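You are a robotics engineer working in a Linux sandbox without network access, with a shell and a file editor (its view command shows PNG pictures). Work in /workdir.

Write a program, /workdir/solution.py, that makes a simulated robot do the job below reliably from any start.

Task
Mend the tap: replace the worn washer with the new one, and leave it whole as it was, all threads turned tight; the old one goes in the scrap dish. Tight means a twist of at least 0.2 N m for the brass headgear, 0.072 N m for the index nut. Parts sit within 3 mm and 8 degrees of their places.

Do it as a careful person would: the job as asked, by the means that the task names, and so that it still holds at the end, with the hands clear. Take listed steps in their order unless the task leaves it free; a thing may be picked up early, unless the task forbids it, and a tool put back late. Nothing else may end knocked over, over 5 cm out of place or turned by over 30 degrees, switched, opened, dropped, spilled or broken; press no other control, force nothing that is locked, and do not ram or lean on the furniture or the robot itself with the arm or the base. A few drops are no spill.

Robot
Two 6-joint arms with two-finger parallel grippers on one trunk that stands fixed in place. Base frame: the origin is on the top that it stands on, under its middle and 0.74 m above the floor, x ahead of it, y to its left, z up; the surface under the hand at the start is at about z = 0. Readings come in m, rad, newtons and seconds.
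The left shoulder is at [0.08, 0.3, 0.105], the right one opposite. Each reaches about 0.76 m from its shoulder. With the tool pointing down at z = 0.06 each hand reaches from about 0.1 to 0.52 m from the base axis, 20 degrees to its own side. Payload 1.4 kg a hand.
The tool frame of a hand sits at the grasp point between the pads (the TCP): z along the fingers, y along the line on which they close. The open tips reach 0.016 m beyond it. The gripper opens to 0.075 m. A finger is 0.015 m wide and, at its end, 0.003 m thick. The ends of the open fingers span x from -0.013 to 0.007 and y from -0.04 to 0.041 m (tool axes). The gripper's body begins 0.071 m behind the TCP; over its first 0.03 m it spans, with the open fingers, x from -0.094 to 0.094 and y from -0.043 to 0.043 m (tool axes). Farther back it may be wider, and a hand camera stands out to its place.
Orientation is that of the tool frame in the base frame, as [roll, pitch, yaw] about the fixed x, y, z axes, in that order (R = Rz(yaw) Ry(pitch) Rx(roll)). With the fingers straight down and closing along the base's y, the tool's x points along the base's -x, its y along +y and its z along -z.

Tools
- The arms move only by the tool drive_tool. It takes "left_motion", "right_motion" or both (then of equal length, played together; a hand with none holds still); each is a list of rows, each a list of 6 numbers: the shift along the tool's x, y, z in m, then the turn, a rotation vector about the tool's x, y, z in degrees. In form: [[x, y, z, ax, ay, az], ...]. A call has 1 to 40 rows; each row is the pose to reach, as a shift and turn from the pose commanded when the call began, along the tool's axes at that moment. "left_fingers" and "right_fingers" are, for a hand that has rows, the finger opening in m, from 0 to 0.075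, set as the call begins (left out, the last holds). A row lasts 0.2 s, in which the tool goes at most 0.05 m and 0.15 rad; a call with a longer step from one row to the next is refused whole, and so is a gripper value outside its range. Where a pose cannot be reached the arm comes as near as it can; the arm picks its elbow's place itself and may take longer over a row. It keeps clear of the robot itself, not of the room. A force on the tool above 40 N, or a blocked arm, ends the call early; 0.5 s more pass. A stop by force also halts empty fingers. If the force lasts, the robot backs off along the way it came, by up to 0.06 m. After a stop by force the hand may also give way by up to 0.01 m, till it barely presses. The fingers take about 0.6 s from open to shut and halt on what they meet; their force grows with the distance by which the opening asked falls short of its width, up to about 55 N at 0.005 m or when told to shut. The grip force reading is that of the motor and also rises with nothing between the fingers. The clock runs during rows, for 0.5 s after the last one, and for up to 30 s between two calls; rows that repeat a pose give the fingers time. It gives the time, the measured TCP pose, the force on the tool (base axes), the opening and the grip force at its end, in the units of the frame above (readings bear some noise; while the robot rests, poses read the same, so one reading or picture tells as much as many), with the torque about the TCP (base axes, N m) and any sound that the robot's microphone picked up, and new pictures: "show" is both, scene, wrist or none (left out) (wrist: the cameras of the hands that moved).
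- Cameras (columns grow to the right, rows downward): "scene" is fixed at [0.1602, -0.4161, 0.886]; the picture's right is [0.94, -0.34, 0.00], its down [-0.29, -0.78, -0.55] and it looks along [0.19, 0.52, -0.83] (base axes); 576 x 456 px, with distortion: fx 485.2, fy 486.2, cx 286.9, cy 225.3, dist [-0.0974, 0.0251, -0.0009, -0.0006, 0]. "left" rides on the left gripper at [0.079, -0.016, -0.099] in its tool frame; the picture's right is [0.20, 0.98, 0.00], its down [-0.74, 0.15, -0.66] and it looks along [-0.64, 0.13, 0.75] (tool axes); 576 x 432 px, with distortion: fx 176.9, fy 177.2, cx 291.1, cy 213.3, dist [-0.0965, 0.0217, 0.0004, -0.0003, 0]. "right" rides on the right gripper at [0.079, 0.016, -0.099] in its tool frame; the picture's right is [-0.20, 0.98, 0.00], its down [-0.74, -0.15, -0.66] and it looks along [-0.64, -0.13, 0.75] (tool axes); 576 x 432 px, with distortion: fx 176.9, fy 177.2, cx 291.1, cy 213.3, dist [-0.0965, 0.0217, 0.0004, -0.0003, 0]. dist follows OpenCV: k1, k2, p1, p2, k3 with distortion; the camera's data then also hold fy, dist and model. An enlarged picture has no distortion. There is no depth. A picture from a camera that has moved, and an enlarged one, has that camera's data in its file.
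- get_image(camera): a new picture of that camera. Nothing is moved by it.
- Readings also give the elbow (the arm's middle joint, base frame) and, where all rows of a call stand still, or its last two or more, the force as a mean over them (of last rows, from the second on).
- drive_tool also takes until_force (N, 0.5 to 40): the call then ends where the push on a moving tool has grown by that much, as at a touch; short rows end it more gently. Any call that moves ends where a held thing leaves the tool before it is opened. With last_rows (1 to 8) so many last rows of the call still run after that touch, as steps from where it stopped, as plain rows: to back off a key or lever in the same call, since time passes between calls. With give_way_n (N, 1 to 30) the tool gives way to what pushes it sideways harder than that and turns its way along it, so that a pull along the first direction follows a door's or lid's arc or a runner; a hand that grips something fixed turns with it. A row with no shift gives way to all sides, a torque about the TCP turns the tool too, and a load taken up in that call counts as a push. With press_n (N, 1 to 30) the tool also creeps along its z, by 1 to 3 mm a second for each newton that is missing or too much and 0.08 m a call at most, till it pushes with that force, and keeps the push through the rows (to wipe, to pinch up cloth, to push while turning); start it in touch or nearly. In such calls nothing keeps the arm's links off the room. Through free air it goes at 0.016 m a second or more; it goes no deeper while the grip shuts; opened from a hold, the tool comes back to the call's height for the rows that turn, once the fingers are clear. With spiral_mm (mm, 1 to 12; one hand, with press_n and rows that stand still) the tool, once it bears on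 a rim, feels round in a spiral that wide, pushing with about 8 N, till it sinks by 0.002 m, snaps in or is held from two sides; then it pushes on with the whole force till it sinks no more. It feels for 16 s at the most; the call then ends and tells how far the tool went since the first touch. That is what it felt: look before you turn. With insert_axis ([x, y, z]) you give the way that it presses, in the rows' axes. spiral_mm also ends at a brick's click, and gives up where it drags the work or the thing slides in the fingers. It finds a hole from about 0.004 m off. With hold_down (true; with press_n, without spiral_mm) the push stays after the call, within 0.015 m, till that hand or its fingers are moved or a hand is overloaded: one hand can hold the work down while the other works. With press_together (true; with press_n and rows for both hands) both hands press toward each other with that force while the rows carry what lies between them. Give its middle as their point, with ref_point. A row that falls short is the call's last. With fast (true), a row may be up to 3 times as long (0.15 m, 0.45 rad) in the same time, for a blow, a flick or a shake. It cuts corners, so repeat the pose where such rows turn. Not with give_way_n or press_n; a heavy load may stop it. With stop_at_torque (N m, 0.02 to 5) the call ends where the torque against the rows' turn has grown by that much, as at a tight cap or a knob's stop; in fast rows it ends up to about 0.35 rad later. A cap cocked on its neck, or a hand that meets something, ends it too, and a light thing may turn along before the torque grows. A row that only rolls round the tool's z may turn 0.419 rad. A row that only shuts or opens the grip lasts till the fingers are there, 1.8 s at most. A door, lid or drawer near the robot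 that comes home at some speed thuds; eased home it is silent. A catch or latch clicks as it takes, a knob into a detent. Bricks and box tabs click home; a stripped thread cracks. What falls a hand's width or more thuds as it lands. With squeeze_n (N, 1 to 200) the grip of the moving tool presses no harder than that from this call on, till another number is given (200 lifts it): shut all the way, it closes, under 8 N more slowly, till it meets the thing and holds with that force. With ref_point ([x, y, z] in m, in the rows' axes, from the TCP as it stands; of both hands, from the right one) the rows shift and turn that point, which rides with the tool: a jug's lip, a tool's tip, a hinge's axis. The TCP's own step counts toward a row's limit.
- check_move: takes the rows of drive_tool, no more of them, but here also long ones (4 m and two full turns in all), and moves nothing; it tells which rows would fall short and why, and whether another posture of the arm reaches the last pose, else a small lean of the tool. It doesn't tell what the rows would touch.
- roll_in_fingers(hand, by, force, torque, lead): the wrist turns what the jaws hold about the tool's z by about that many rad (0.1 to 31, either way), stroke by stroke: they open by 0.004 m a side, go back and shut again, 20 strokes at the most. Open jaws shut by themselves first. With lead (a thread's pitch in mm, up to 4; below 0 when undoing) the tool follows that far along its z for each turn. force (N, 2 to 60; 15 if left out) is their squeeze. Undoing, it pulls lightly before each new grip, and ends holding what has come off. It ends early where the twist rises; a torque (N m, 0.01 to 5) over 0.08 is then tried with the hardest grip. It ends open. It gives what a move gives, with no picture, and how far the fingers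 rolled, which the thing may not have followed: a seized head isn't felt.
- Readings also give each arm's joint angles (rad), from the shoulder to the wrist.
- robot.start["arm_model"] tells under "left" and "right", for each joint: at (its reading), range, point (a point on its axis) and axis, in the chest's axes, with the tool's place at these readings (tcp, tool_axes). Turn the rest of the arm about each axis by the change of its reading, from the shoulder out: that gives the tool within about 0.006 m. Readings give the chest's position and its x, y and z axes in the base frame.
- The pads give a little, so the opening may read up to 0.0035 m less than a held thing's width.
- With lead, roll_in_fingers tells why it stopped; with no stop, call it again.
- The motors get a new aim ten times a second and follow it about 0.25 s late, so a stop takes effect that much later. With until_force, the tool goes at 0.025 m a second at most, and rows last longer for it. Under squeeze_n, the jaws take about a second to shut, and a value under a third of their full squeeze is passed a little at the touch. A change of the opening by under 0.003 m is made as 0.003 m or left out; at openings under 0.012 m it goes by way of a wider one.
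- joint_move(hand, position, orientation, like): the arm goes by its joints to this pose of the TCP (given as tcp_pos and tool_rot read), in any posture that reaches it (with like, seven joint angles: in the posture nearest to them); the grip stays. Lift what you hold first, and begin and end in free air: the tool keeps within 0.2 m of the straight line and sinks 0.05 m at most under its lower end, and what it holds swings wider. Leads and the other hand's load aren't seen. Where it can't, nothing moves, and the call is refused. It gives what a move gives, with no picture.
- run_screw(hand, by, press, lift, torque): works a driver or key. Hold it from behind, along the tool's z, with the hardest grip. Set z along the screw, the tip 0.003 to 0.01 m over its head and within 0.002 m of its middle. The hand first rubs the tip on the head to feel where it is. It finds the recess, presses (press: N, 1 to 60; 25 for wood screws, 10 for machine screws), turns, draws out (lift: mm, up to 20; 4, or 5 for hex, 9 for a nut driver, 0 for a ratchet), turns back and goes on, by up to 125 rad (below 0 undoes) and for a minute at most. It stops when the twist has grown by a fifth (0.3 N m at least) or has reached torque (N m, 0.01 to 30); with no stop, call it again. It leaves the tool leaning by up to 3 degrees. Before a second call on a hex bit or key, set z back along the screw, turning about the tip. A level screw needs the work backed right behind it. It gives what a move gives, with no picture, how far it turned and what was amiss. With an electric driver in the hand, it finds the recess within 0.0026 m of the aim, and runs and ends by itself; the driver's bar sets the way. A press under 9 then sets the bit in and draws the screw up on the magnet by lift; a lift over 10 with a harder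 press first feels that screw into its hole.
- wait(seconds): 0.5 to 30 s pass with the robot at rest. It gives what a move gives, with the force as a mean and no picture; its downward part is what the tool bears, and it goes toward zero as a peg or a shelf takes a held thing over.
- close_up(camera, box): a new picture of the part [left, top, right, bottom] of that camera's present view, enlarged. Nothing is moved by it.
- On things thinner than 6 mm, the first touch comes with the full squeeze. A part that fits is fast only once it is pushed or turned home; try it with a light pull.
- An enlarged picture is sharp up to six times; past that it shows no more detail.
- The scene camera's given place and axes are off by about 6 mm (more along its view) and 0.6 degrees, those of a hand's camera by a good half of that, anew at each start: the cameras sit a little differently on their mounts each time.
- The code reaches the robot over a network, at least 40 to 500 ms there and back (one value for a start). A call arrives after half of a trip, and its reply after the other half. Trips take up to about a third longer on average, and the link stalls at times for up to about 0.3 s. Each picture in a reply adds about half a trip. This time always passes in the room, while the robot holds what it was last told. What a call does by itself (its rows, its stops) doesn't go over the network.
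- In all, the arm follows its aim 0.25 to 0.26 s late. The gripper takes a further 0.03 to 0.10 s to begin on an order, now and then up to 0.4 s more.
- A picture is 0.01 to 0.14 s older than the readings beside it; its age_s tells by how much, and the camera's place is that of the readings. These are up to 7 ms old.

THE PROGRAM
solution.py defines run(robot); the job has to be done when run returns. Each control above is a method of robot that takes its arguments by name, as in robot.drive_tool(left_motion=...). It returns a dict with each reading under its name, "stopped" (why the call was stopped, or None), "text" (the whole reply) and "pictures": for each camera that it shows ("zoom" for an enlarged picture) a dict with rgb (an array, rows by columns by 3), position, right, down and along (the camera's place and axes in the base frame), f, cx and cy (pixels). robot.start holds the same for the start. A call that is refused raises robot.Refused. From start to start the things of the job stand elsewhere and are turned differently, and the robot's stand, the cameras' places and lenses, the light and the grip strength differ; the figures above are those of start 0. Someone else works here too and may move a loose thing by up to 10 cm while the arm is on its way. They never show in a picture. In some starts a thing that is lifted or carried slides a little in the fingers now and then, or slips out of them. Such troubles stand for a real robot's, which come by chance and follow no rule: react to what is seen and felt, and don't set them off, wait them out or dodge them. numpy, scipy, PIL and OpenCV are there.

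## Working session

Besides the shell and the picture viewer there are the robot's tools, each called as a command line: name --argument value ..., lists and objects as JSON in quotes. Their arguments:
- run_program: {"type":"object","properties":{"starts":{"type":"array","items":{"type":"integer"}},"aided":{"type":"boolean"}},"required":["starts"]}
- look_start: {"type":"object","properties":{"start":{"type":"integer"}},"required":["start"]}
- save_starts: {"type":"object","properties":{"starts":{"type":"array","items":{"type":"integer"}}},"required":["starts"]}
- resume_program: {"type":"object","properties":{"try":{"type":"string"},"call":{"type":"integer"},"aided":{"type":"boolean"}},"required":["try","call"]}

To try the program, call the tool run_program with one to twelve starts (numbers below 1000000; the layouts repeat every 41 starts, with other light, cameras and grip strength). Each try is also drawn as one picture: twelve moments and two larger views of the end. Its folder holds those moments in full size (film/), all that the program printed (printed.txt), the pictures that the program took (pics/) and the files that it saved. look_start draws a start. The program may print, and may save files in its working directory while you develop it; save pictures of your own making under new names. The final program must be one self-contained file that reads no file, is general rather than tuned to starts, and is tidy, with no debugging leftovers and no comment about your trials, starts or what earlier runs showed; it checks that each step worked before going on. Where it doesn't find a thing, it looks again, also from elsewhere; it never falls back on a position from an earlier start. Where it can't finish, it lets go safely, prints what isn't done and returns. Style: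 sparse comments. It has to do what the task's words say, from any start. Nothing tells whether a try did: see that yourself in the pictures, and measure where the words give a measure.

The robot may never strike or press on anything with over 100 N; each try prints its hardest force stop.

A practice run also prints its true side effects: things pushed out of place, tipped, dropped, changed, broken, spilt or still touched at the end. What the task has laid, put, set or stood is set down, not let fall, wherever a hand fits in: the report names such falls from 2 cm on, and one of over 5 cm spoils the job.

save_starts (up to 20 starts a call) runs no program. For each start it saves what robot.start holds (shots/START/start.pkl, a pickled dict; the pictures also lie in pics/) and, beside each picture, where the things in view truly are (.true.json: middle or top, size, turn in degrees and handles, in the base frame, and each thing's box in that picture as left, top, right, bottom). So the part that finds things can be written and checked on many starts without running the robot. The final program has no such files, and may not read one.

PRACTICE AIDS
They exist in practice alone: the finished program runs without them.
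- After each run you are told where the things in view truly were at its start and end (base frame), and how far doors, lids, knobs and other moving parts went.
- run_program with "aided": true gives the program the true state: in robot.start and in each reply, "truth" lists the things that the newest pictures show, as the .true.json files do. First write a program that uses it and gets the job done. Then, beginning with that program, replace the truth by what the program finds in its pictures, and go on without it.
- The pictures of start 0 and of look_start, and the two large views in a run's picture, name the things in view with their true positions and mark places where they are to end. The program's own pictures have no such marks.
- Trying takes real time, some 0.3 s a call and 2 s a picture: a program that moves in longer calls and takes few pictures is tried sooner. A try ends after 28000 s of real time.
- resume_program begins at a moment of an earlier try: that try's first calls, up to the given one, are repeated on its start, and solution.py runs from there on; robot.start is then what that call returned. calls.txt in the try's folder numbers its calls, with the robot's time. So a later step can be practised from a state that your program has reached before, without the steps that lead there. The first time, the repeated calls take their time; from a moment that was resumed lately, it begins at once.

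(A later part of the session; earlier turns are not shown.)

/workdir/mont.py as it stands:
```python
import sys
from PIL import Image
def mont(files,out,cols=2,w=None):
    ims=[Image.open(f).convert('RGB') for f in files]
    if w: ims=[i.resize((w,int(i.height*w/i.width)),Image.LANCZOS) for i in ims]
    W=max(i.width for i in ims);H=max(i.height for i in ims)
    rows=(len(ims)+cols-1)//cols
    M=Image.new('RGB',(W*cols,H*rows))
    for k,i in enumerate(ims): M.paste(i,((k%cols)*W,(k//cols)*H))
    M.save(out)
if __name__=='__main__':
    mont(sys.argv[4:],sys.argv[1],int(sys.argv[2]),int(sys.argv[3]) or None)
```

View /tmp/a.png

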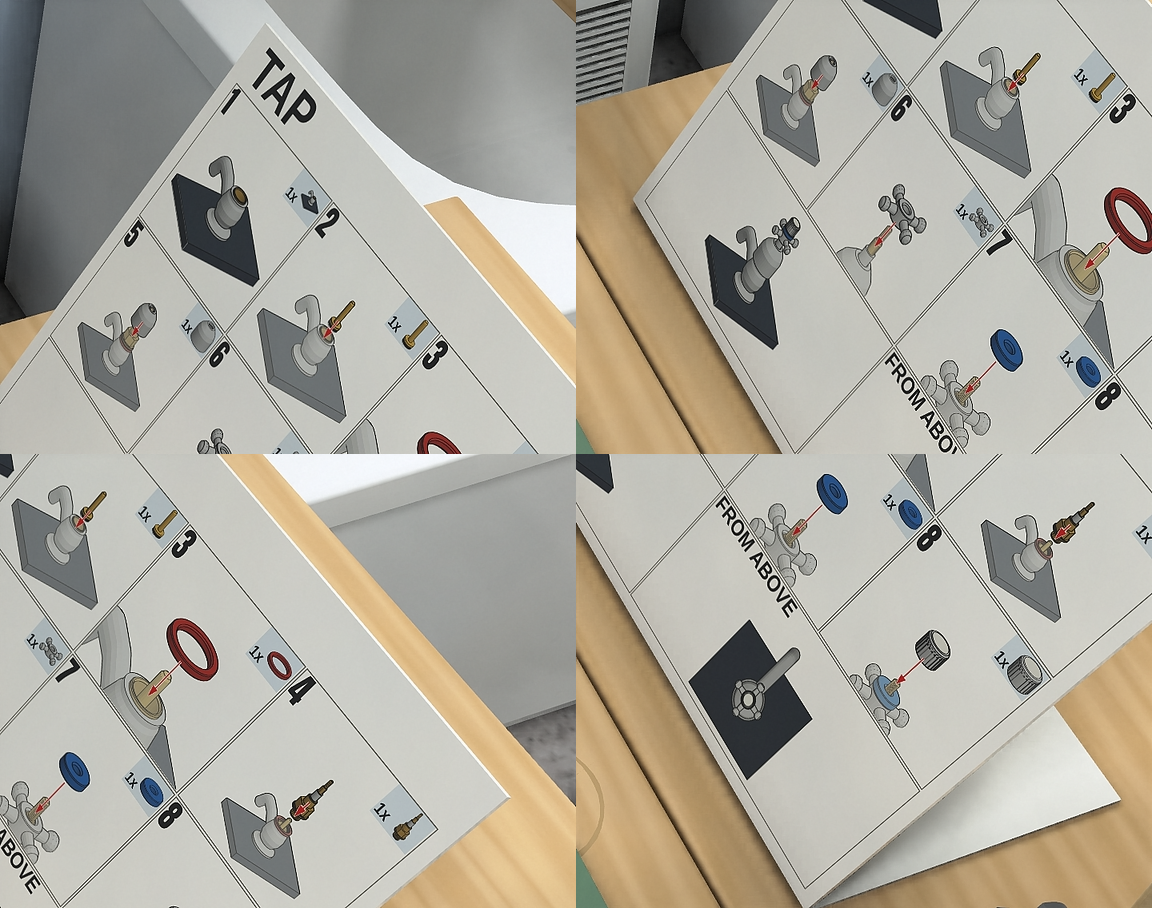

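View /tmp/b.png

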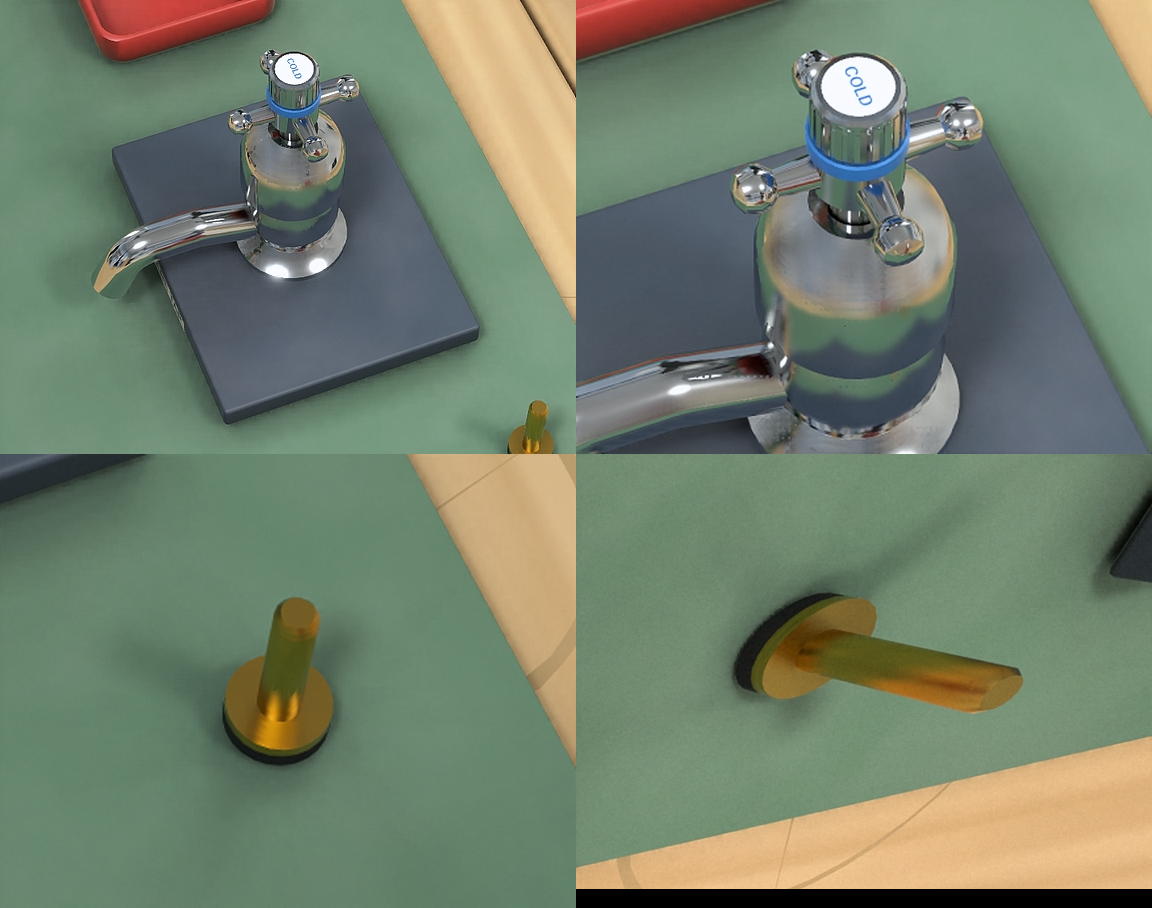

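```bash
cd /workdir; cat > dev.py <<'E'
import numpy as np, pickle
from scipy.spatial.transform import Rotation as Rot
np.set_printoptions(precision=4,suppress=True,linewidth=200)
DOWN=np.diag([-1.,1,-1])
def rz(d): return Rot.from_euler('z',d,degrees=True).as_matrix()
def ry(d): return Rot.from_euler('y',d,degrees=True).as_matrix()
def rx(d): return Rot.from_euler('x',d,degrees=True).as_matrix()
class Dev:
    def __init__(s,robot):
        s.r=robot; s.last=dict(robot.start); s.log=[]; s.n=0
    def call(s,name,**k):
        r=getattr(s.r,name)(**k); s.n+=1
        s.last.update({a:b for a,b in r.items()})
        s.log.append((s.n,name,k,{a:(b if a!='pictures' else {c:{x:y for x,y in p.items() if x!='rgb'} for c,p in b.items()}) for a,b in r.items()}))
        return r
    def save(s): pickle.dump(s.log,open('log.pkl','wb'))
    def pose(s,h):
        return np.array(s.last[h+'_tcp_pos']),Rot.from_euler('xyz',s.last[h+'_tool_rot']).as_matrix()
    def rows(s,h,p,R,step=0.03,turn=7,hold=0):
        p0,R0=s.pose(h)
        d=R0.T@(np.array(p)-p0); w=Rot.from_matrix(R0.T@R).as_rotvec(degrees=True)
        n=int(max(1,np.ceil(np.linalg.norm(d)/step),np.ceil(np.linalg.norm(w)/turn)))
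        return [[*map(float,d*k/n),*map(float,w*k/n)] for k in list(range(1,n+1))+[n]*hold]
    def err(s,h,p,R):
        p0,R0=s.pose(h)
        return (p0-p)*1000,Rot.from_matrix(R0@R.T).as_rotvec(degrees=True)
    def go(s,h,p,R,it=1,v=True,step=0.03,hold=0,**k):
        for i in range(it):
            r=s.call('drive_tool',**{h+'_motion':s.rows(h,p,R,step=step,hold=hold)},**k)
            if v: s.show(h,p,R,r)
        return r
    def show(s,h,p=None,R=None,r=None):
        l=s.last
        e=s.err(h,p,R) if p is not None else (s.pose(h)[0]*1000,Rot.from_matrix(s.pose(h)[1]@DOWN.T).as_rotvec(degrees=True))
        print(s.n,f"t{l['t']:.1f}",h[0],np.round(e[0],1),np.round(e[1],2),'F',l[h+'_contact_force'],'T',l[h+'_ft_torque'],'gap',l[h+'_finger_gap'],l[h+'_grasp_force'],l.get('stopped') or '')
    def truth(s,name):
        for t in s.last.get('truth',[]):
            if t['name']==name: return t
    def zoom_at(s,cam,P,half):
        pic=s.call('get_image',camera=cam)['pictures'][cam] if cam!='scene' else s.r.start['pictures']['scene']
        u,v=project(pic,P)
        return s.call('close_up',camera=cam,box=[int(u-half),int(v-half*.75),int(u+half),int(v+half*.75)])
def project(pic,P):
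    d=np.array(P)-pic['position']; z=d@pic['along']; x=d@pic['right']/z; y=d@pic['down']/z
    if 'dist' in pic:
        k1,k2,p1,p2,k3=pic['dist']; r=x*x+y*y; g=1+k1*r+k2*r*r
        x,y=x*g+2*p1*x*y+p2*(r+2*x*x),y*g+p1*(r+2*y*y)+2*p2*x*y
    return pic['f']*x+pic['cx'],pic.get('fy',pic['f'])*y+pic['cy']
E
cat > solution.py <<'E'
import sys,os
sys.path.insert(0,'/workdir')
from dev import *
def run(robot):
    print(os.getcwd())
    d=Dev(robot)
    print(type(robot.start['truth']))
    d.go('right',[0.38,-0.29,0.22],DOWN,it=2)
    d.go('left',[0.39,0.29,0.22],DOWN,it=2)
    T=np.array([0.375,0.1,0])
    r=d.go('left',T+[0,0,0.20],DOWN,it=4)
    print(r['text'])
    d.zoom_at('left',T+[0,0,0.12],48)
    d.call('close_up',camera='left',box=[0,0,576,432])
    d.zoom_at('scene',T+[0,0,0.17],60)
    for dz in [[.001,0,0]]*6+[[-.001,0,0]]*10+[[0,.001,0]]*6+[[0,-.001,0]]*10+[[0,0,.001]]*6+[[0,0,-.001]]*14:
        r=d.call('drive_tool',left_motion=[dz+[0,0,0]]); print(dz,end=' '); d.show('left')
    d.go('left',T+[0,0,0.20],DOWN,it=3)
    d.go('left',T+[0,0.1,0.22],DOWN@ry(-40),it=1)
    d.call('get_image',camera='left')
    d.call('close_up',camera='left',box=[0,0,576,432])
    d.save()
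E
```

```text
(no output)
```

run_program --starts '[0]' --aided true

```text
start 0: the program ran to its end; ended at 62 s after 70 calls; force stops 0; side effects: none; picture: runs/004_start0/film.png
truly, at the start (base frame, m): new washer middle [0.433, -0.032, 0.029], turned -34.0 degrees; brass headgear middle [0.375, 0.1, 0.1], turned -90.0 degrees; chrome shroud middle [0.375, 0.1, 0.086], turned -90.0 degrees; cross handle middle [0.375, 0.1, 0.121], turned -90.0 degrees; marker ring middle [0.375, 0.1, 0.129], turned -90.0 degrees; index nut middle [0.375, 0.1, 0.139], turned -90.0 degrees; tap scrap top [0.375, 0.275, 0.013], turned -90.0 degrees; red shorts middle [0.411, -0.294, 0.033], its own corners (two of the hem, then the upper outer ends) [[0.363, -0.284, 0.001], [0.369, -0.402, 0.001], [0.478, -0.414, 0.005], [0.504, -0.266, 0.003]], the middle of its top edge [0.433, -0.371, 0.001], 18% lying open; scrap dish middle [0.375, 0.275, 0.02], turned -90.0 degrees; spare tap body middle [0.358, 0.1, 0.039], turned -90.0 degrees; tap mending board middle [0.345, 0.1, 0.005], turned -90.0 degrees; teal t-shirt middle [0.419, 0.525, 0.035], its own corners (two of the hem, then the upper outer ends) [[0.338, 0.53, 0.002], [0.414, 0.548, 0.001], [0.435, 0.427, 0.001], [0.358, 0.598, 0.003]], the middle of its top edge [0.511, 0.472, 0.002], 17% lying open; tea towel middle [0.722, -0.261, 0.191], its own corners [[0.856, -0.25, 0.088], [0.611, -0.25, 0.066], [0.593, -0.272, 0.082], [0.833, -0.266, 0.065]], 10% lying open; tap leaflet middle [0.673, 0.097, 0.133], turned -91.0 degrees; tea towel middle [0.784, -0.259, -0.104], its own corners [[0.927, -0.249, -0.205], [0.661, -0.246, -0.229], [0.642, -0.265, -0.205], [0.913, -0.268, -0.225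]], 10% lying open
truly, at the end (base frame, m): new washer middle [0.433, -0.032, 0.029], turned -34.0 degrees; brass headgear middle [0.375, 0.1, 0.1], turned -90.0 degrees; chrome shroud middle [0.375, 0.1, 0.086], turned -90.0 degrees; cross handle middle [0.375, 0.1, 0.121], turned -90.0 degrees; marker ring middle [0.375, 0.1, 0.129], turned -90.0 degrees; index nut middle [0.375, 0.1, 0.139], turned -90.0 degrees; tap scrap top [0.375, 0.275, 0.013], turned -90.0 degrees; red shorts middle [0.411, -0.294, 0.033], its own corners (two of the hem, then the upper outer ends) [[0.363, -0.284, 0.001], [0.369, -0.402, 0.001], [0.478, -0.414, 0.004], [0.504, -0.266, 0.003]], the middle of its top edge [0.433, -0.371, 0.001], 18% lying open; scrap dish middle [0.375, 0.275, 0.02], turned -90.0 degrees; spare tap body middle [0.358, 0.1, 0.039], turned -90.0 degrees; tap mending board middle [0.345, 0.1, 0.005], turned -90.0 degrees; tea towel middle [0.722, -0.261, 0.191], its own corners [[0.856, -0.25, 0.088], [0.611, -0.25, 0.066], [0.593, -0.272, 0.082], [0.833, -0.266, 0.065]], 10% lying open; tap leaflet middle [0.673, 0.097, 0.133], turned -91.0 degrees; teal t-shirt middle [0.419, 0.525, 0.035], its own corners (two of the hem, then the upper outer ends) [[0.338, 0.53, 0.002], [0.414, 0.548, 0.001], [0.435, 0.427, 0.001], [0.358, 0.598, 0.003]], the middle of its top edge [0.511, 0.472, 0.002], 17% lying open
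2.18  0.  ] F [-1.4, 0.2, -0.4] T [-0.03, 0.01, -0.04] gap 0.0751 0.0 
[0, 0, 0.001] 49 t42.5 l [390.3 234.2 161.8] [-1.18 -2.18  0.  ] F [-0.7, 0.9, 0.6] T [-0.04, -0.03, -0.1] gap 0.0751 0.1 
[0, 0, 0.001] 50 t43.4 l [390.4 234.1 161.9] [-1.18 -2.18  0.  ] F [-0.4, 0.2, 0.6] T [-0.01, 0.0, -0.01] gap 0.0751 0.1 
[0, 0, -0.001] 51 t44.4 l [390.3 234.1 161.9] [-1.18 -2.18  0.  ] F [-1.4, 0.8, -0.2] T [-0.07, 0.04, -0.05] gap 0.0751 0.0 
[0, 0, -0.001] 52 t45.2 l [390.3 234.1 161.9] [-1.18 -2.12  0.01] F [-1.5, 1.3, -0.8] T [-0.03, 0.01, -0.02] gap 0.0751 0.0 
[0, 0, -0.001] 53 t46.2 l [390.3 234.1 161.9] [-1.18 -2.12  0.01] F [-1.8, 0.5, -1.0] T [-0.04, -0.03, -0.03] gap 0.0751 0.0 
[0, 0, -0.001] 54 t47.1 l [390.2 234.  161.9] [-1.12 -2.12  0.01] F [-1.8, 0.7, -1.6] T [0.01, -0.02, -0.07] gap 0.0751 0.0 
[0, 0, -0.001] 55 t48.0 l [390.1 234.  162. ] [-1.12 -2.12  0.01] F [-3.0, 0.7, -0.9] T [-0.04, -0.04, -0.03] gap 0.0751 0.0 
[0, 0, -0.001] 56 t48.9 l [390.  234.  162.1] [-1.12 -2.12  0.01] F [-2.9, 0.8, -1.9] T [-0.05, -0.02, -0.04] gap 0.0751 0.1 
[0, 0, -0.001] 57 t49.8 l [390.  234.  162.1] [-1.12 -2.12  0.01] F [-2.6, 0.7, -1.8] T [-0.03, -0.02, 0.0] gap 0.0751 0.1 
[0, 0, -0.001] 58 t50.7 l [390.1 234.  162.2] [-1.12 -2.12  0.01] F [-1.7, 0.5, -2.3] T [-0.03, -0.02, -0.03] gap 0.0751 0.0 
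[0, 0, -0.001] 59 t51.6 l [390.  234.  162.3] [-1.12 -2.12  0.01] F [-2.3, 1.3, -0.6] T [-0.05, 0.0, -0.05] gap 0.0751 0.0 
[0, 0, -0.001] 60 t52.5 l [390.  233.9 162.3] [-1.12 -2.12  0.01] F [-1.6, -0.1, -1.7] T [0.01, -0.07, -0.06] gap 0.0751 0.0 
[0, 0, -0.001] 61 t53.5 l [390.1 233.9 162.4] [-1.12 -2.12  0.01] F [-1.4, 0.5, -1.4] T [-0.01, -0.06, -0.05] gap 0.0751 0.0 
[0, 0, -0.001] 62 t54.4 l [389.6 233.8 162.7] [-1.12 -2.12  0.01] F [-1.9, 0.7, -1.6] T [-0.04, -0.01, -0.04] gap 0.0751 0.1 
[0, 0, -0.001] 63 t55.3 l [389.9 233.7 162.7] [-1.18 -2.18 -0.06] F [0.2, 0.0, -0.3] T [-0.04, 0.0, -0.02] gap 0.0751 0.1 
[0, 0, -0.001] 64 t56.2 l [390.  233.7 162.8] [-1.18 -2.18 -0.06] F [0.4, 0.4, -0.3] T [-0.01, -0.02, -0.04] gap 0.0751 0.1 
65 t57.1 l [ 15.  133.7 -37.2] [-1.18 -2.18 -0.06] F [1.4, 0.2, 0.3] T [-0.01, 0.01, -0.03] gap 0.0751 0.0 
66 t58.0 l [ 13.5 126.3 -37.2] [-1.18 -2.18 -0.11] F [0.1, 0.8, -0.6] T [-0.05, -0.02, -0.04] gap 0.0751 0.0 
67 t58.9 l [ 11.6 118.1 -37.1] [-1.18 -2.06 -0.11] F [-2.0, 2.0, -2.0] T [0.0, -0.07, -0.08] gap 0.0751 0.1 
68 t60.8 l [-8.7 -1.6  1.4] [ 0.72  2.06 -0.62] F [2.1, 0.5, 3.5] T [0.01, 0.11, -0.05] gap 0.0751 0.0
```

```bash
cd /workdir; head -70 runs/004_start0/printed.txt; ls runs/004_start0 runs/004_start0/pics
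```

```text
/workdir/runs/004_start0
<class 'list'>
1 t1.1 r [ 15.7  -0.3 -75. ] [ 1.24  0.69 -0.1 ] F [-1.1, -0.6, -0.9] T [0.08, -0.05, 0.02] gap 0.0751 0.0 
2 t2.0 r [ 14.1  -0.2 -74.2] [ 1.24  0.97 -0.03] F [1.3, 0.2, -2.1] T [0.01, -0.06, 0.02] gap 0.0751 0.2 
3 t3.1 l [  9.9   1.5 -68.9] [-1.   -1.09  0.31] F [-2.7, -0.8, -2.2] T [-0.04, -0.09, -0.01] gap 0.0751 0.0 
4 t4.0 l [  6.5   1.7 -68.1] [-1.01 -0.29  0.32] F [-3.1, 0.7, -2.4] T [-0.01, -0.07, -0.01] gap 0.0751 0.1 
5 t4.9 l [ 20.7 174.6 -47.8] [-1.01 -0.28 -0.61] F [-1.7, 0.4, -1.6] T [-0.02, -0.06, -0.04] gap 0.0751 0.0 
6 t5.8 l [ 20.1 166.6 -47.8] [-1.01 -0.4  -0.38] F [2.2, 1.0, -0.4] T [-0.03, -0.07, -0.05] gap 0.0751 0.0 
7 t6.7 l [ 17.5 145.7 -47.6] [-0.9  -0.34 -0.78] F [1.8, -0.3, 0.4] T [-0.04, -0.06, -0.03] gap 0.0751 0.0 
8 t7.6 l [ 16.7 138.4 -46.8] [-0.95 -0.51 -0.1 ] F [3.2, -0.4, 0.8] T [-0.04, -0.02, 0.0] gap 0.0751 0.1 
t: 7.6
left_tcp_pos: [0.3917, 0.2384, 0.1532]
left_tool_rot: [-3.125, 0.009, 3.14]
left_contact_force: [3.2, -0.4, 0.8]
left_ft_torque: [-0.04, -0.02, 0.0]
left_finger_gap: 0.0751
left_grasp_force: 0.1
left_joint angles: [0.155, 0.433, 0.0, 1.183, 1.517, 1.555, 0.155]
left_elbow: [0.1891, 0.2799, 0.3452]
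left hand out of reach, approached as far as the arm can: row 1 (row 1: joint 4 at its end (1 is at the shoulder); short by 0.018 m and 0.0 rad)
right_tcp_pos: [0.3942, -0.2902, 0.1464]
right_tool_rot: [3.12, -0.016, -3.142]
right_contact_force: [2.2, -0.3, -1.0]
right_ft_torque: [0.02, -0.05, 0.0]
right_finger_gap: 0.0751
right_grasp_force: 0.0
right_joint angles: [0.017, 0.443, 0.0, 1.199, 1.515, 1.55, 0.017]
right_elbow: [0.1929, -0.2979, 0.344]
left joints allow a turn about the tool's z of: [2.269, -1.92]
chest position: [0.0, 0.0002, 0.1049]
chest axes: [[1.0, 0.0, 0.0], [0.0, 1.0, 0.0], [0.0, 0.0, 1.0]]
[0.001, 0, 0] 13 t9.8 l [391.3 238.3 154.4] [-1.01 -0.69  0.14] F [3.4, -0.2, 0.5] T [-0.03, 0.02, -0.04] gap 0.0751 0.0 
[0.001, 0, 0] 14 t10.7 l [391.  238.1 156.9] [-1.01 -1.2   0.2 ] F [5.1, 0.4, 2.7] T [-0.06, -0.02, -0.03] gap 0.0751 0.1 
[0.001, 0, 0] 15 t11.6 l [389.6 237.6 156.2] [-1.01 -0.98  0.2 ] F [4.7, 0.4, 1.7] T [-0.06, 0.0, -0.03] gap 0.0751 0.0 
[0.001, 0, 0] 16 t12.5 l [388.2 237.3 156.8] [-1.01 -0.98  0.2 ] F [5.1, -0.5, 1.4] T [-0.03, -0.04, 0.0] gap 0.0751 0.1 
[0.001, 0, 0] 17 t13.4 l [386.5 237.3 157.1] [-1.01 -0.92  0.2 ] F [4.7, -0.7, 2.1] T [-0.05, -0.01, -0.04] gap 0.0751 0.0 
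[0.001, 0, 0] 18 t14.3 l [385.3 237.5 156.9] [-1.01 -0.69  0.2 ] F [4.8, -0.6, 1.8] T [-0.01, 0.01, -0.05] gap 0.0751 0.0 
[-0.001, 0, 0] 19 t15.2 l [385.2 237.5 156.9] [-1.01 -0.69  0.2 ] F [4.4, 0.3, 1.2] T [-0.05, 0.02, -0.03] gap 0.0751 0.1 
[-0.001, 0, 0] 20 t16.1 l [385.1 237.4 156.9] [-1.01 -0.69  0.2 ] F [2.6, 0.3, 1.5] T [-0.07, 0.01, -0.04] gap 0.0751 0.0 
[-0.001, 0, 0] 21 t17.0 l [385.2 237.4 156.8] [-1.01 -0.69  0.2 ] F [3.0, 0.2, 1.0] T [-0.05, 0.04, -0.04] gap 0.0751 0.1 
[-0.001, 0, 0] 22 t17.9 l [385.1 237.4 156.8] [-1.01 -0.69  0.2 ] F [2.0, 0.7, 0.1] T [-0.05, 0.03, -0.04] gap 0.0751 0.1 
[-0.001, 0, 0] 23 t18.9 l [385.1 237.3 156.9] [-0.89 -0.69  0.2 ] F [1.9, 0.1, 0.3] T [-0.04, 0.01, 0.0] gap 0.0751 0.2 
[-0.001, 0, 0] 24 t19.8 l [385.1 237.3 156.9] [-0.89 -0.69  0.2 ] F [-1.0, -0.2, -1.8] T [-0.01, 0.02, -0.07] gap 0.0751 0.0 
[-0.001, 0, 0] 25 t20.7 l [385.1 237.3 157.1] [-0.89 -0.69  0.2 ] F [-2.3, 1.5, -2.1] T [-0.06, -0.03, -0.02] gap 0.0751 0.1 
[-0.001, 0, 0] 26 t21.6 l [386.4 237.2 158.6] [-1.01 -1.09  0.2 ] F [-2.2, 0.6, -3.1] T [-0.07, -0.03, -0.03] gap 0.0751 0.1 
[-0.001, 0, 0] 27 t22.5 l [387.5 236.8 159.9] [-1.12 -1.38  0.08] F [-2.9, 1.4, -2.8] T [-0.05, -0.02, 0.0] gap 0.0751 0.1 
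[-0.001, 0, 0] 28 t23.4 l [388.  236.9 160.4] [-1.06 -1.55  0.19] F [-3.8, 0.2, -3.0] T [-0.04, -0.03, -0.03] gap 0.0751 0.1 
[0, 0.001, 0] 29 t24.3 l [388.2 237.1 160.4] [-1.06 -1.61  0.19] F [-3.4, 0.7, -3.5] T [-0.05, 0.01, -0.02] gap 0.0751 0.0 
[0, 0.001, 0] 30 t25.2 l [388.8 237.5 160.3] [-1.06 -1.61  0.31] F [-2.9, 0.5, -2.2] T [-0.04, -0.03, -0.02] gap 0.0751 0.0 
[0, 0.001, 0] 31 t26.1 l [388.9 238.  160.4] [-1.06 -1.61  0.31] F [-3.3, 0.4, -1.7] T [-0.04, -0.08, -0.01] gap 0.0751 0.1 
[0, 0.001, 0] 32 t27.0 l [388.9 238.2 160.7] [-1.12 -1.72  0.36] F [-3.0, 0.0, -2.9] T [0.01, -0.03, -0.02] gap 0.0751 0.1 
[0, 0.001, 0] 33 t27.9 l [389.  238.4 160.8] [-1.12 -1.72  0.36] F [-2.2, 0.1, -2.8] T [-0.03, -0.04, 0.02] gap 0.0751 0.0 
[0, 0.001, 0] 34 t28.9 l [389.  238.5 160.9] [-1.12 -1.72  0.36] F [-3.0, 0.0, -2.1] T [-0.05, -0.06, -0.01] gap 0.0751 0.1 
[0, -0.001, 0] 35 t29.8 l [389.1 238.5 160.9] [-1.12 -1.72  0.36] F [-2.6, 0.5, -1.9] T [-0.06, -0.02, 0.0] gap 0.0751 0.1 
[0, -0.001, 0] 36 t30.7 l [389.  238.4 161. ] [-1.12 -1.72  0.36] F [-3.0, 0.2, -2.3] T [-0.04, -0.04, 0.0] gap 0.0751 0.1 
[0, -0.001, 0] 37 t31.6 l [389.  238.1 161.1] [-1.12 -1.72  0.36] F [-3.6, 0.3, -2.2] T [-0.05, 0.01, -0.04] gap 0.0751 0.0 
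[0, -0.001, 0] 38 t32.5 l [389.1 237.8 161.1] [-1.12 -1.72  0.3 ] F [-2.2, -0.3, -2.2] T [-0.03, -0.04, -0.01] gap 0.0751 0.1 
[0, -0.001, 0] 39 t33.4 l [389.  237.6 160.9] [-1.12 -1.78  0.25] F [-3.4, 0.8, -2.4] T [-0.04, -0.07, 0.01] gap 0.0751 0.1 
[0, -0.001, 0] 40 t34.3 l [389.  237.3 161. ] [-1.12 -1.78  0.19] F [-2.8, 0.6, -2.1] T [-0.01, 0.0, -0.01] gap 0.0751 0.0 
[0, -0.001, 0] 41 t35.2 l [389.1 236.7 161.5] [-1.12 -1.78  0.19] F [-4.7, 1.1, -2.1] T [-0.02, 0.0, -0.03] gap 0.0751 0.0 
[0, -0.001, 0] 42 t36.1 l [389.2 236.7 161.6] [-1.12 -1.89  0.19] F [-4.1, 0.2, -3.4] T [-0.03, -0.05, -0.02] gap 0.0751 0.1 
[0, -0.001, 0] 43 t37.0 l [389.7 235.8 162.1] [-1.12 -2.01  0.07] F [-3.5, 1.0, -2.2] T [-0.04, -0.05, -0.08] gap 0.0751 0.1 
[0, -0.001, 0] 44 t37.9 l [389.8 234.5 161.9] [-1.24 -2.01  0.01] F [-4.0, 1.3, -1.2] T [-0.04, -0.06, -0.04] gap 0.0751 0.0 
[0, 0, 0.001] 45 t38.9 l [389.8 234.4 161.9] [-1.24 -2.01  0.07] F [-4.3, 1.8, -1.9] T [-0.04, -0.05, -0.03] gap 0.0751 0.1 
[0, 0, 0.001] 46 t39.8 l [390.  234.3 161.9] [-1.18 -2.12  0.07] F [-2.6, 0.8, -0.9] T [-0.01, -0.01, -0.04] gap 0.0751 0.0 
[0, 0, 0.001] 47 t40.7 l [390.1 234.2 161.9] [-1.18 -2.12  0.07] F [-2.3, 1.8, -1.3] T [-0.03, -0.02, -0.05] gap 0.0751 0.1 
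[0, 0, 0.001] 48 t41.6 l [390.2 234.2 161.8] [-1.18 -2.18  0.  ] F [-1.4, 0.2, -0.4] T [-0.03, 0.01, -0.04] gap 0.0751 0.0 
[0, 0, 0.001] 49 t42.5 l [390.3 234.2 161.8] [-1.18 -2.18  0.  ] F [-0.7, 0.9, 0.6] T [-0.04, -0.03, -0.1] gap 0.0751 0.1 
[0, 0, 0.001] 50 t43.4 l [390.4 234.1 161.9] [-1.18 -2.18  0.  ] F [-0.4, 0.2, 0.6] T [-0.01, 0.0, -0.01] gap 0.0751 0.1 
[0, 0, -0.001] 51 t44.4 l [390.3 234.1 161.9] [-1.18 -2.18  0.  ] F [-1.4, 0.8, -0.2] T [-0.07, 0.04, -0.05] gap 0.0751 0.0 
runs/004_start0:
calls.txt
film
film.png
log.pkl
pics
printed.txt
solution.py

runs/004_start0/pics:
000_left.json
000_left.png
000_right.json
000_right.png
000_scene.json
000_scene.png
010_left.json
010_left.png
011_zoom.json
011_zoom.png
012_zoom.json
012_zoom.png
013_zoom.json
013_zoom.png
080_left.json
080_left.png
081_zoom.json
081_zoom.png
```

View /workdir/runs/004_start0/film.png

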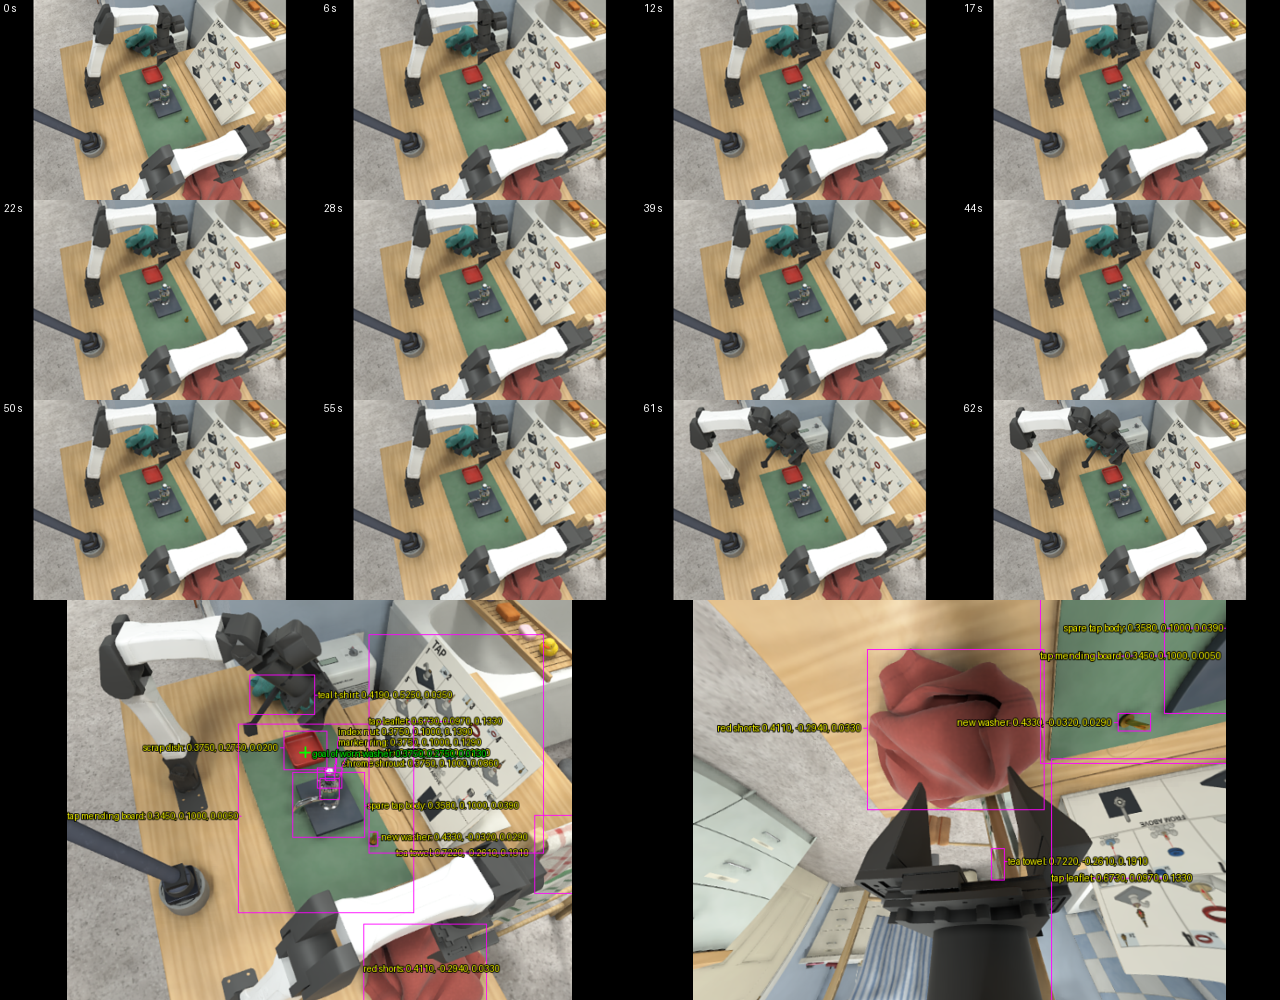

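```bash
cd /workdir; cat > kin.py <<'E'
import numpy as np, pickle
from scipy.spatial.transform import Rotation as Rot
J=[0,1,3,4,5,6]
class Kin:
    def __init__(s,start,h):
        m=start['arm_model'][h]; c=np.array(start['chest position'])
        s.at=np.array(m['at'])[J]; s.rng=np.array(m['range'])[J]
        s.pt=np.array(m['point'])[J]+c; s.ax=np.array(m['axis'])[J]; s.ax/=np.linalg.norm(s.ax,axis=1)[:,None]
        s.tcp=np.array(m['tcp'])+c; s.R=Rot.from_matrix(np.array(m['tool_axes']).T).as_matrix()
    def fk(s,q):
        R=np.eye(3); t=np.zeros(3); A=[];P=[]
        for a,p,d in zip(s.ax,s.pt,q-s.at):
            A.append(R@a);P.append(R@p+t)
            Q=Rot.from_rotvec(a*d).as_matrix()
            t=t+R@(p-Q@p); R=R@Q
        p=R@s.tcp+t; A=np.array(A)
        return p,R@s.R,np.vstack([np.cross(A,p-np.array(P)).T,A.T])
    def ik(s,p,R,q=None):
        q=s.at.copy() if q is None else q.copy()
        for i in range(60):
            p0,R0,Jm=s.fk(q)
            e=np.r_[p-p0,Rot.from_matrix(R@R0.T).as_rotvec()]
            if np.abs(e).max()<1e-7: break
            d=np.linalg.solve(Jm.T@Jm+1e-8*np.eye(6),Jm.T@e); q=q+d*min(1,0.4/np.abs(d).max())
        return q
if __name__=='__main__':
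    from dev import *
    st=pickle.load(open('shots/0/start.pkl','rb'))
    K=Kin(st,'left')
    log=pickle.load(open('runs/004_start0/log.pkl','rb'))
    for n,name,k,r in log[2:8]+log[-4:-2]:
        q=np.array(r['left_joint angles'])[J]; p,R,_=K.fk(q)
        print(n,(p-r['left_tcp_pos'])*1000,Rot.from_matrix(R@Rot.from_euler('xyz',r['left_tool_rot']).as_matrix().T).as_rotvec(degrees=True))
    for h in ['left','right']:
      K=Kin(st,h)
      for x in [.325,.375]:
        for y in [.1,.15,.2]:
            az=np.degrees(np.arctan2(y-K.pt[0][1],x-.06)); out=[]
            for tilt in [0,3,6,10,15,20,30]:
                zs=[z for z in np.arange(0,.35,.002) if K.ik(np.array([x,y,z]),rz(az)@ry(-tilt)@DOWN)[3]<1.535]
                out.append(max(zs) if zs else np.nan)
            print(h,x,y,round(az),np.array(out))
E
time python3 kin.py
python3 - <<'E'
import json,glob
S={}
for s in range(20):
    for c in ['scene','left','right']:
        for t in json.load(open(f'/workdir/shots/{s}/pics/000_{c}.true.json'))['things']:
            if 'size' in t: S.setdefault(t['name'],set()).add((tuple(t['size']),tuple(t.get('foot_top_z',[]))))
for k,v in S.items(): print(k,v)
E
python3 mont.py /tmp/a.png 4 480 $(for i in 2 3 4 5 6 7 8 9 10 12 13 14 16 17 18 19; do echo shots/$i/pics/000_scene.png; done)
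```

```text
3 [-0.0799  0.5112 -0.3405] [ 0.0779 -0.0151 -0.0292]
4 [ 0.3351  0.3526 -0.1568] [ 0.0915 -0.1297 -0.0303]
5 [-0.1844  0.2612 -0.033 ] [ 0.0804 -0.0443  0.0373]
6 [-0.2386 -0.1654 -0.0036] [-0.0403  0.1023 -0.021 ]
7 [-0.0922  0.2206 -0.1804] [-0.0541  0.0831 -0.0213]
8 [-0.3792  0.529  -0.324 ] [-0.0232  0.1706  0.0933]
67 [ 0.4795  0.3059 -0.2568] [-0.0838 -0.0441  0.0985]
68 [-0.0407  0.2672  0.5449] [ 0.0211 -0.0748 -0.0113]
left 0.325 0.1 -37 [0.156 0.17  0.186 0.204 0.23  0.254 0.302]
left 0.325 0.15 -30 [0.166 0.18  0.194 0.212 0.234 0.258 0.306]
left 0.325 0.2 -21 [0.172 0.184 0.198 0.216 0.238 0.26  0.306]
left 0.375 0.1 -32 [0.132 0.15  0.166 0.188 0.214 0.24  0.292]
left 0.375 0.15 -25 [0.146 0.162 0.178 0.198 0.224 0.25  0.3  ]
left 0.375 0.2 -18 [0.156 0.17  0.186 0.206 0.23  0.254 0.302]
right 0.325 0.1 56 [0.06  0.08  0.1   0.128 0.162 0.196 0.264]
right 0.325 0.15 59 [0.062 0.082 0.104 0.134 0.17  0.206 0.278]
right 0.325 0.2 62 [0.064 0.086 0.108 0.14  0.178 0.216 0.292]
right 0.375 0.1 52 [0.026 0.048 0.07  0.098 0.134 0.17  0.24 ]
right 0.375 0.15 55 [0.028 0.05  0.074 0.104 0.14  0.178 0.252]
right 0.375 0.2 58 [0.03  0.054 0.076 0.108 0.148 0.186 0.264]
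new washer {((0.019, 0.019, 0.04), (0.009, 0.049))}
brass headgear {((0.034, 0.032, 0.082), (0.059, 0.141))}
chrome shroud {((0.045, 0.044, 0.037), (0.068, 0.105))}
cross handle {((0.057, 0.057, 0.012), (0.115, 0.127))}
marker ring {((0.022, 0.021, 0.005), (0.127, 0.132))}
index nut {((0.02, 0.02, 0.014), (0.132, 0.146))}
tap scrap {((0.094, 0.084), ())}
scrap dish {((0.1, 0.09, 0.022), (0.009, 0.031))}
spare tap body {((0.15, 0.154, 0.06), (0.009, 0.069))}
tap mending board {((0.5, 0.27, 0.009), (0.0, 0.009))}
tap leaflet {((0.42, 0.193, 0.265), (0.0, 0.265))}
real	1m12.332s
user	1m12.369s
sys	0m0.076s
```

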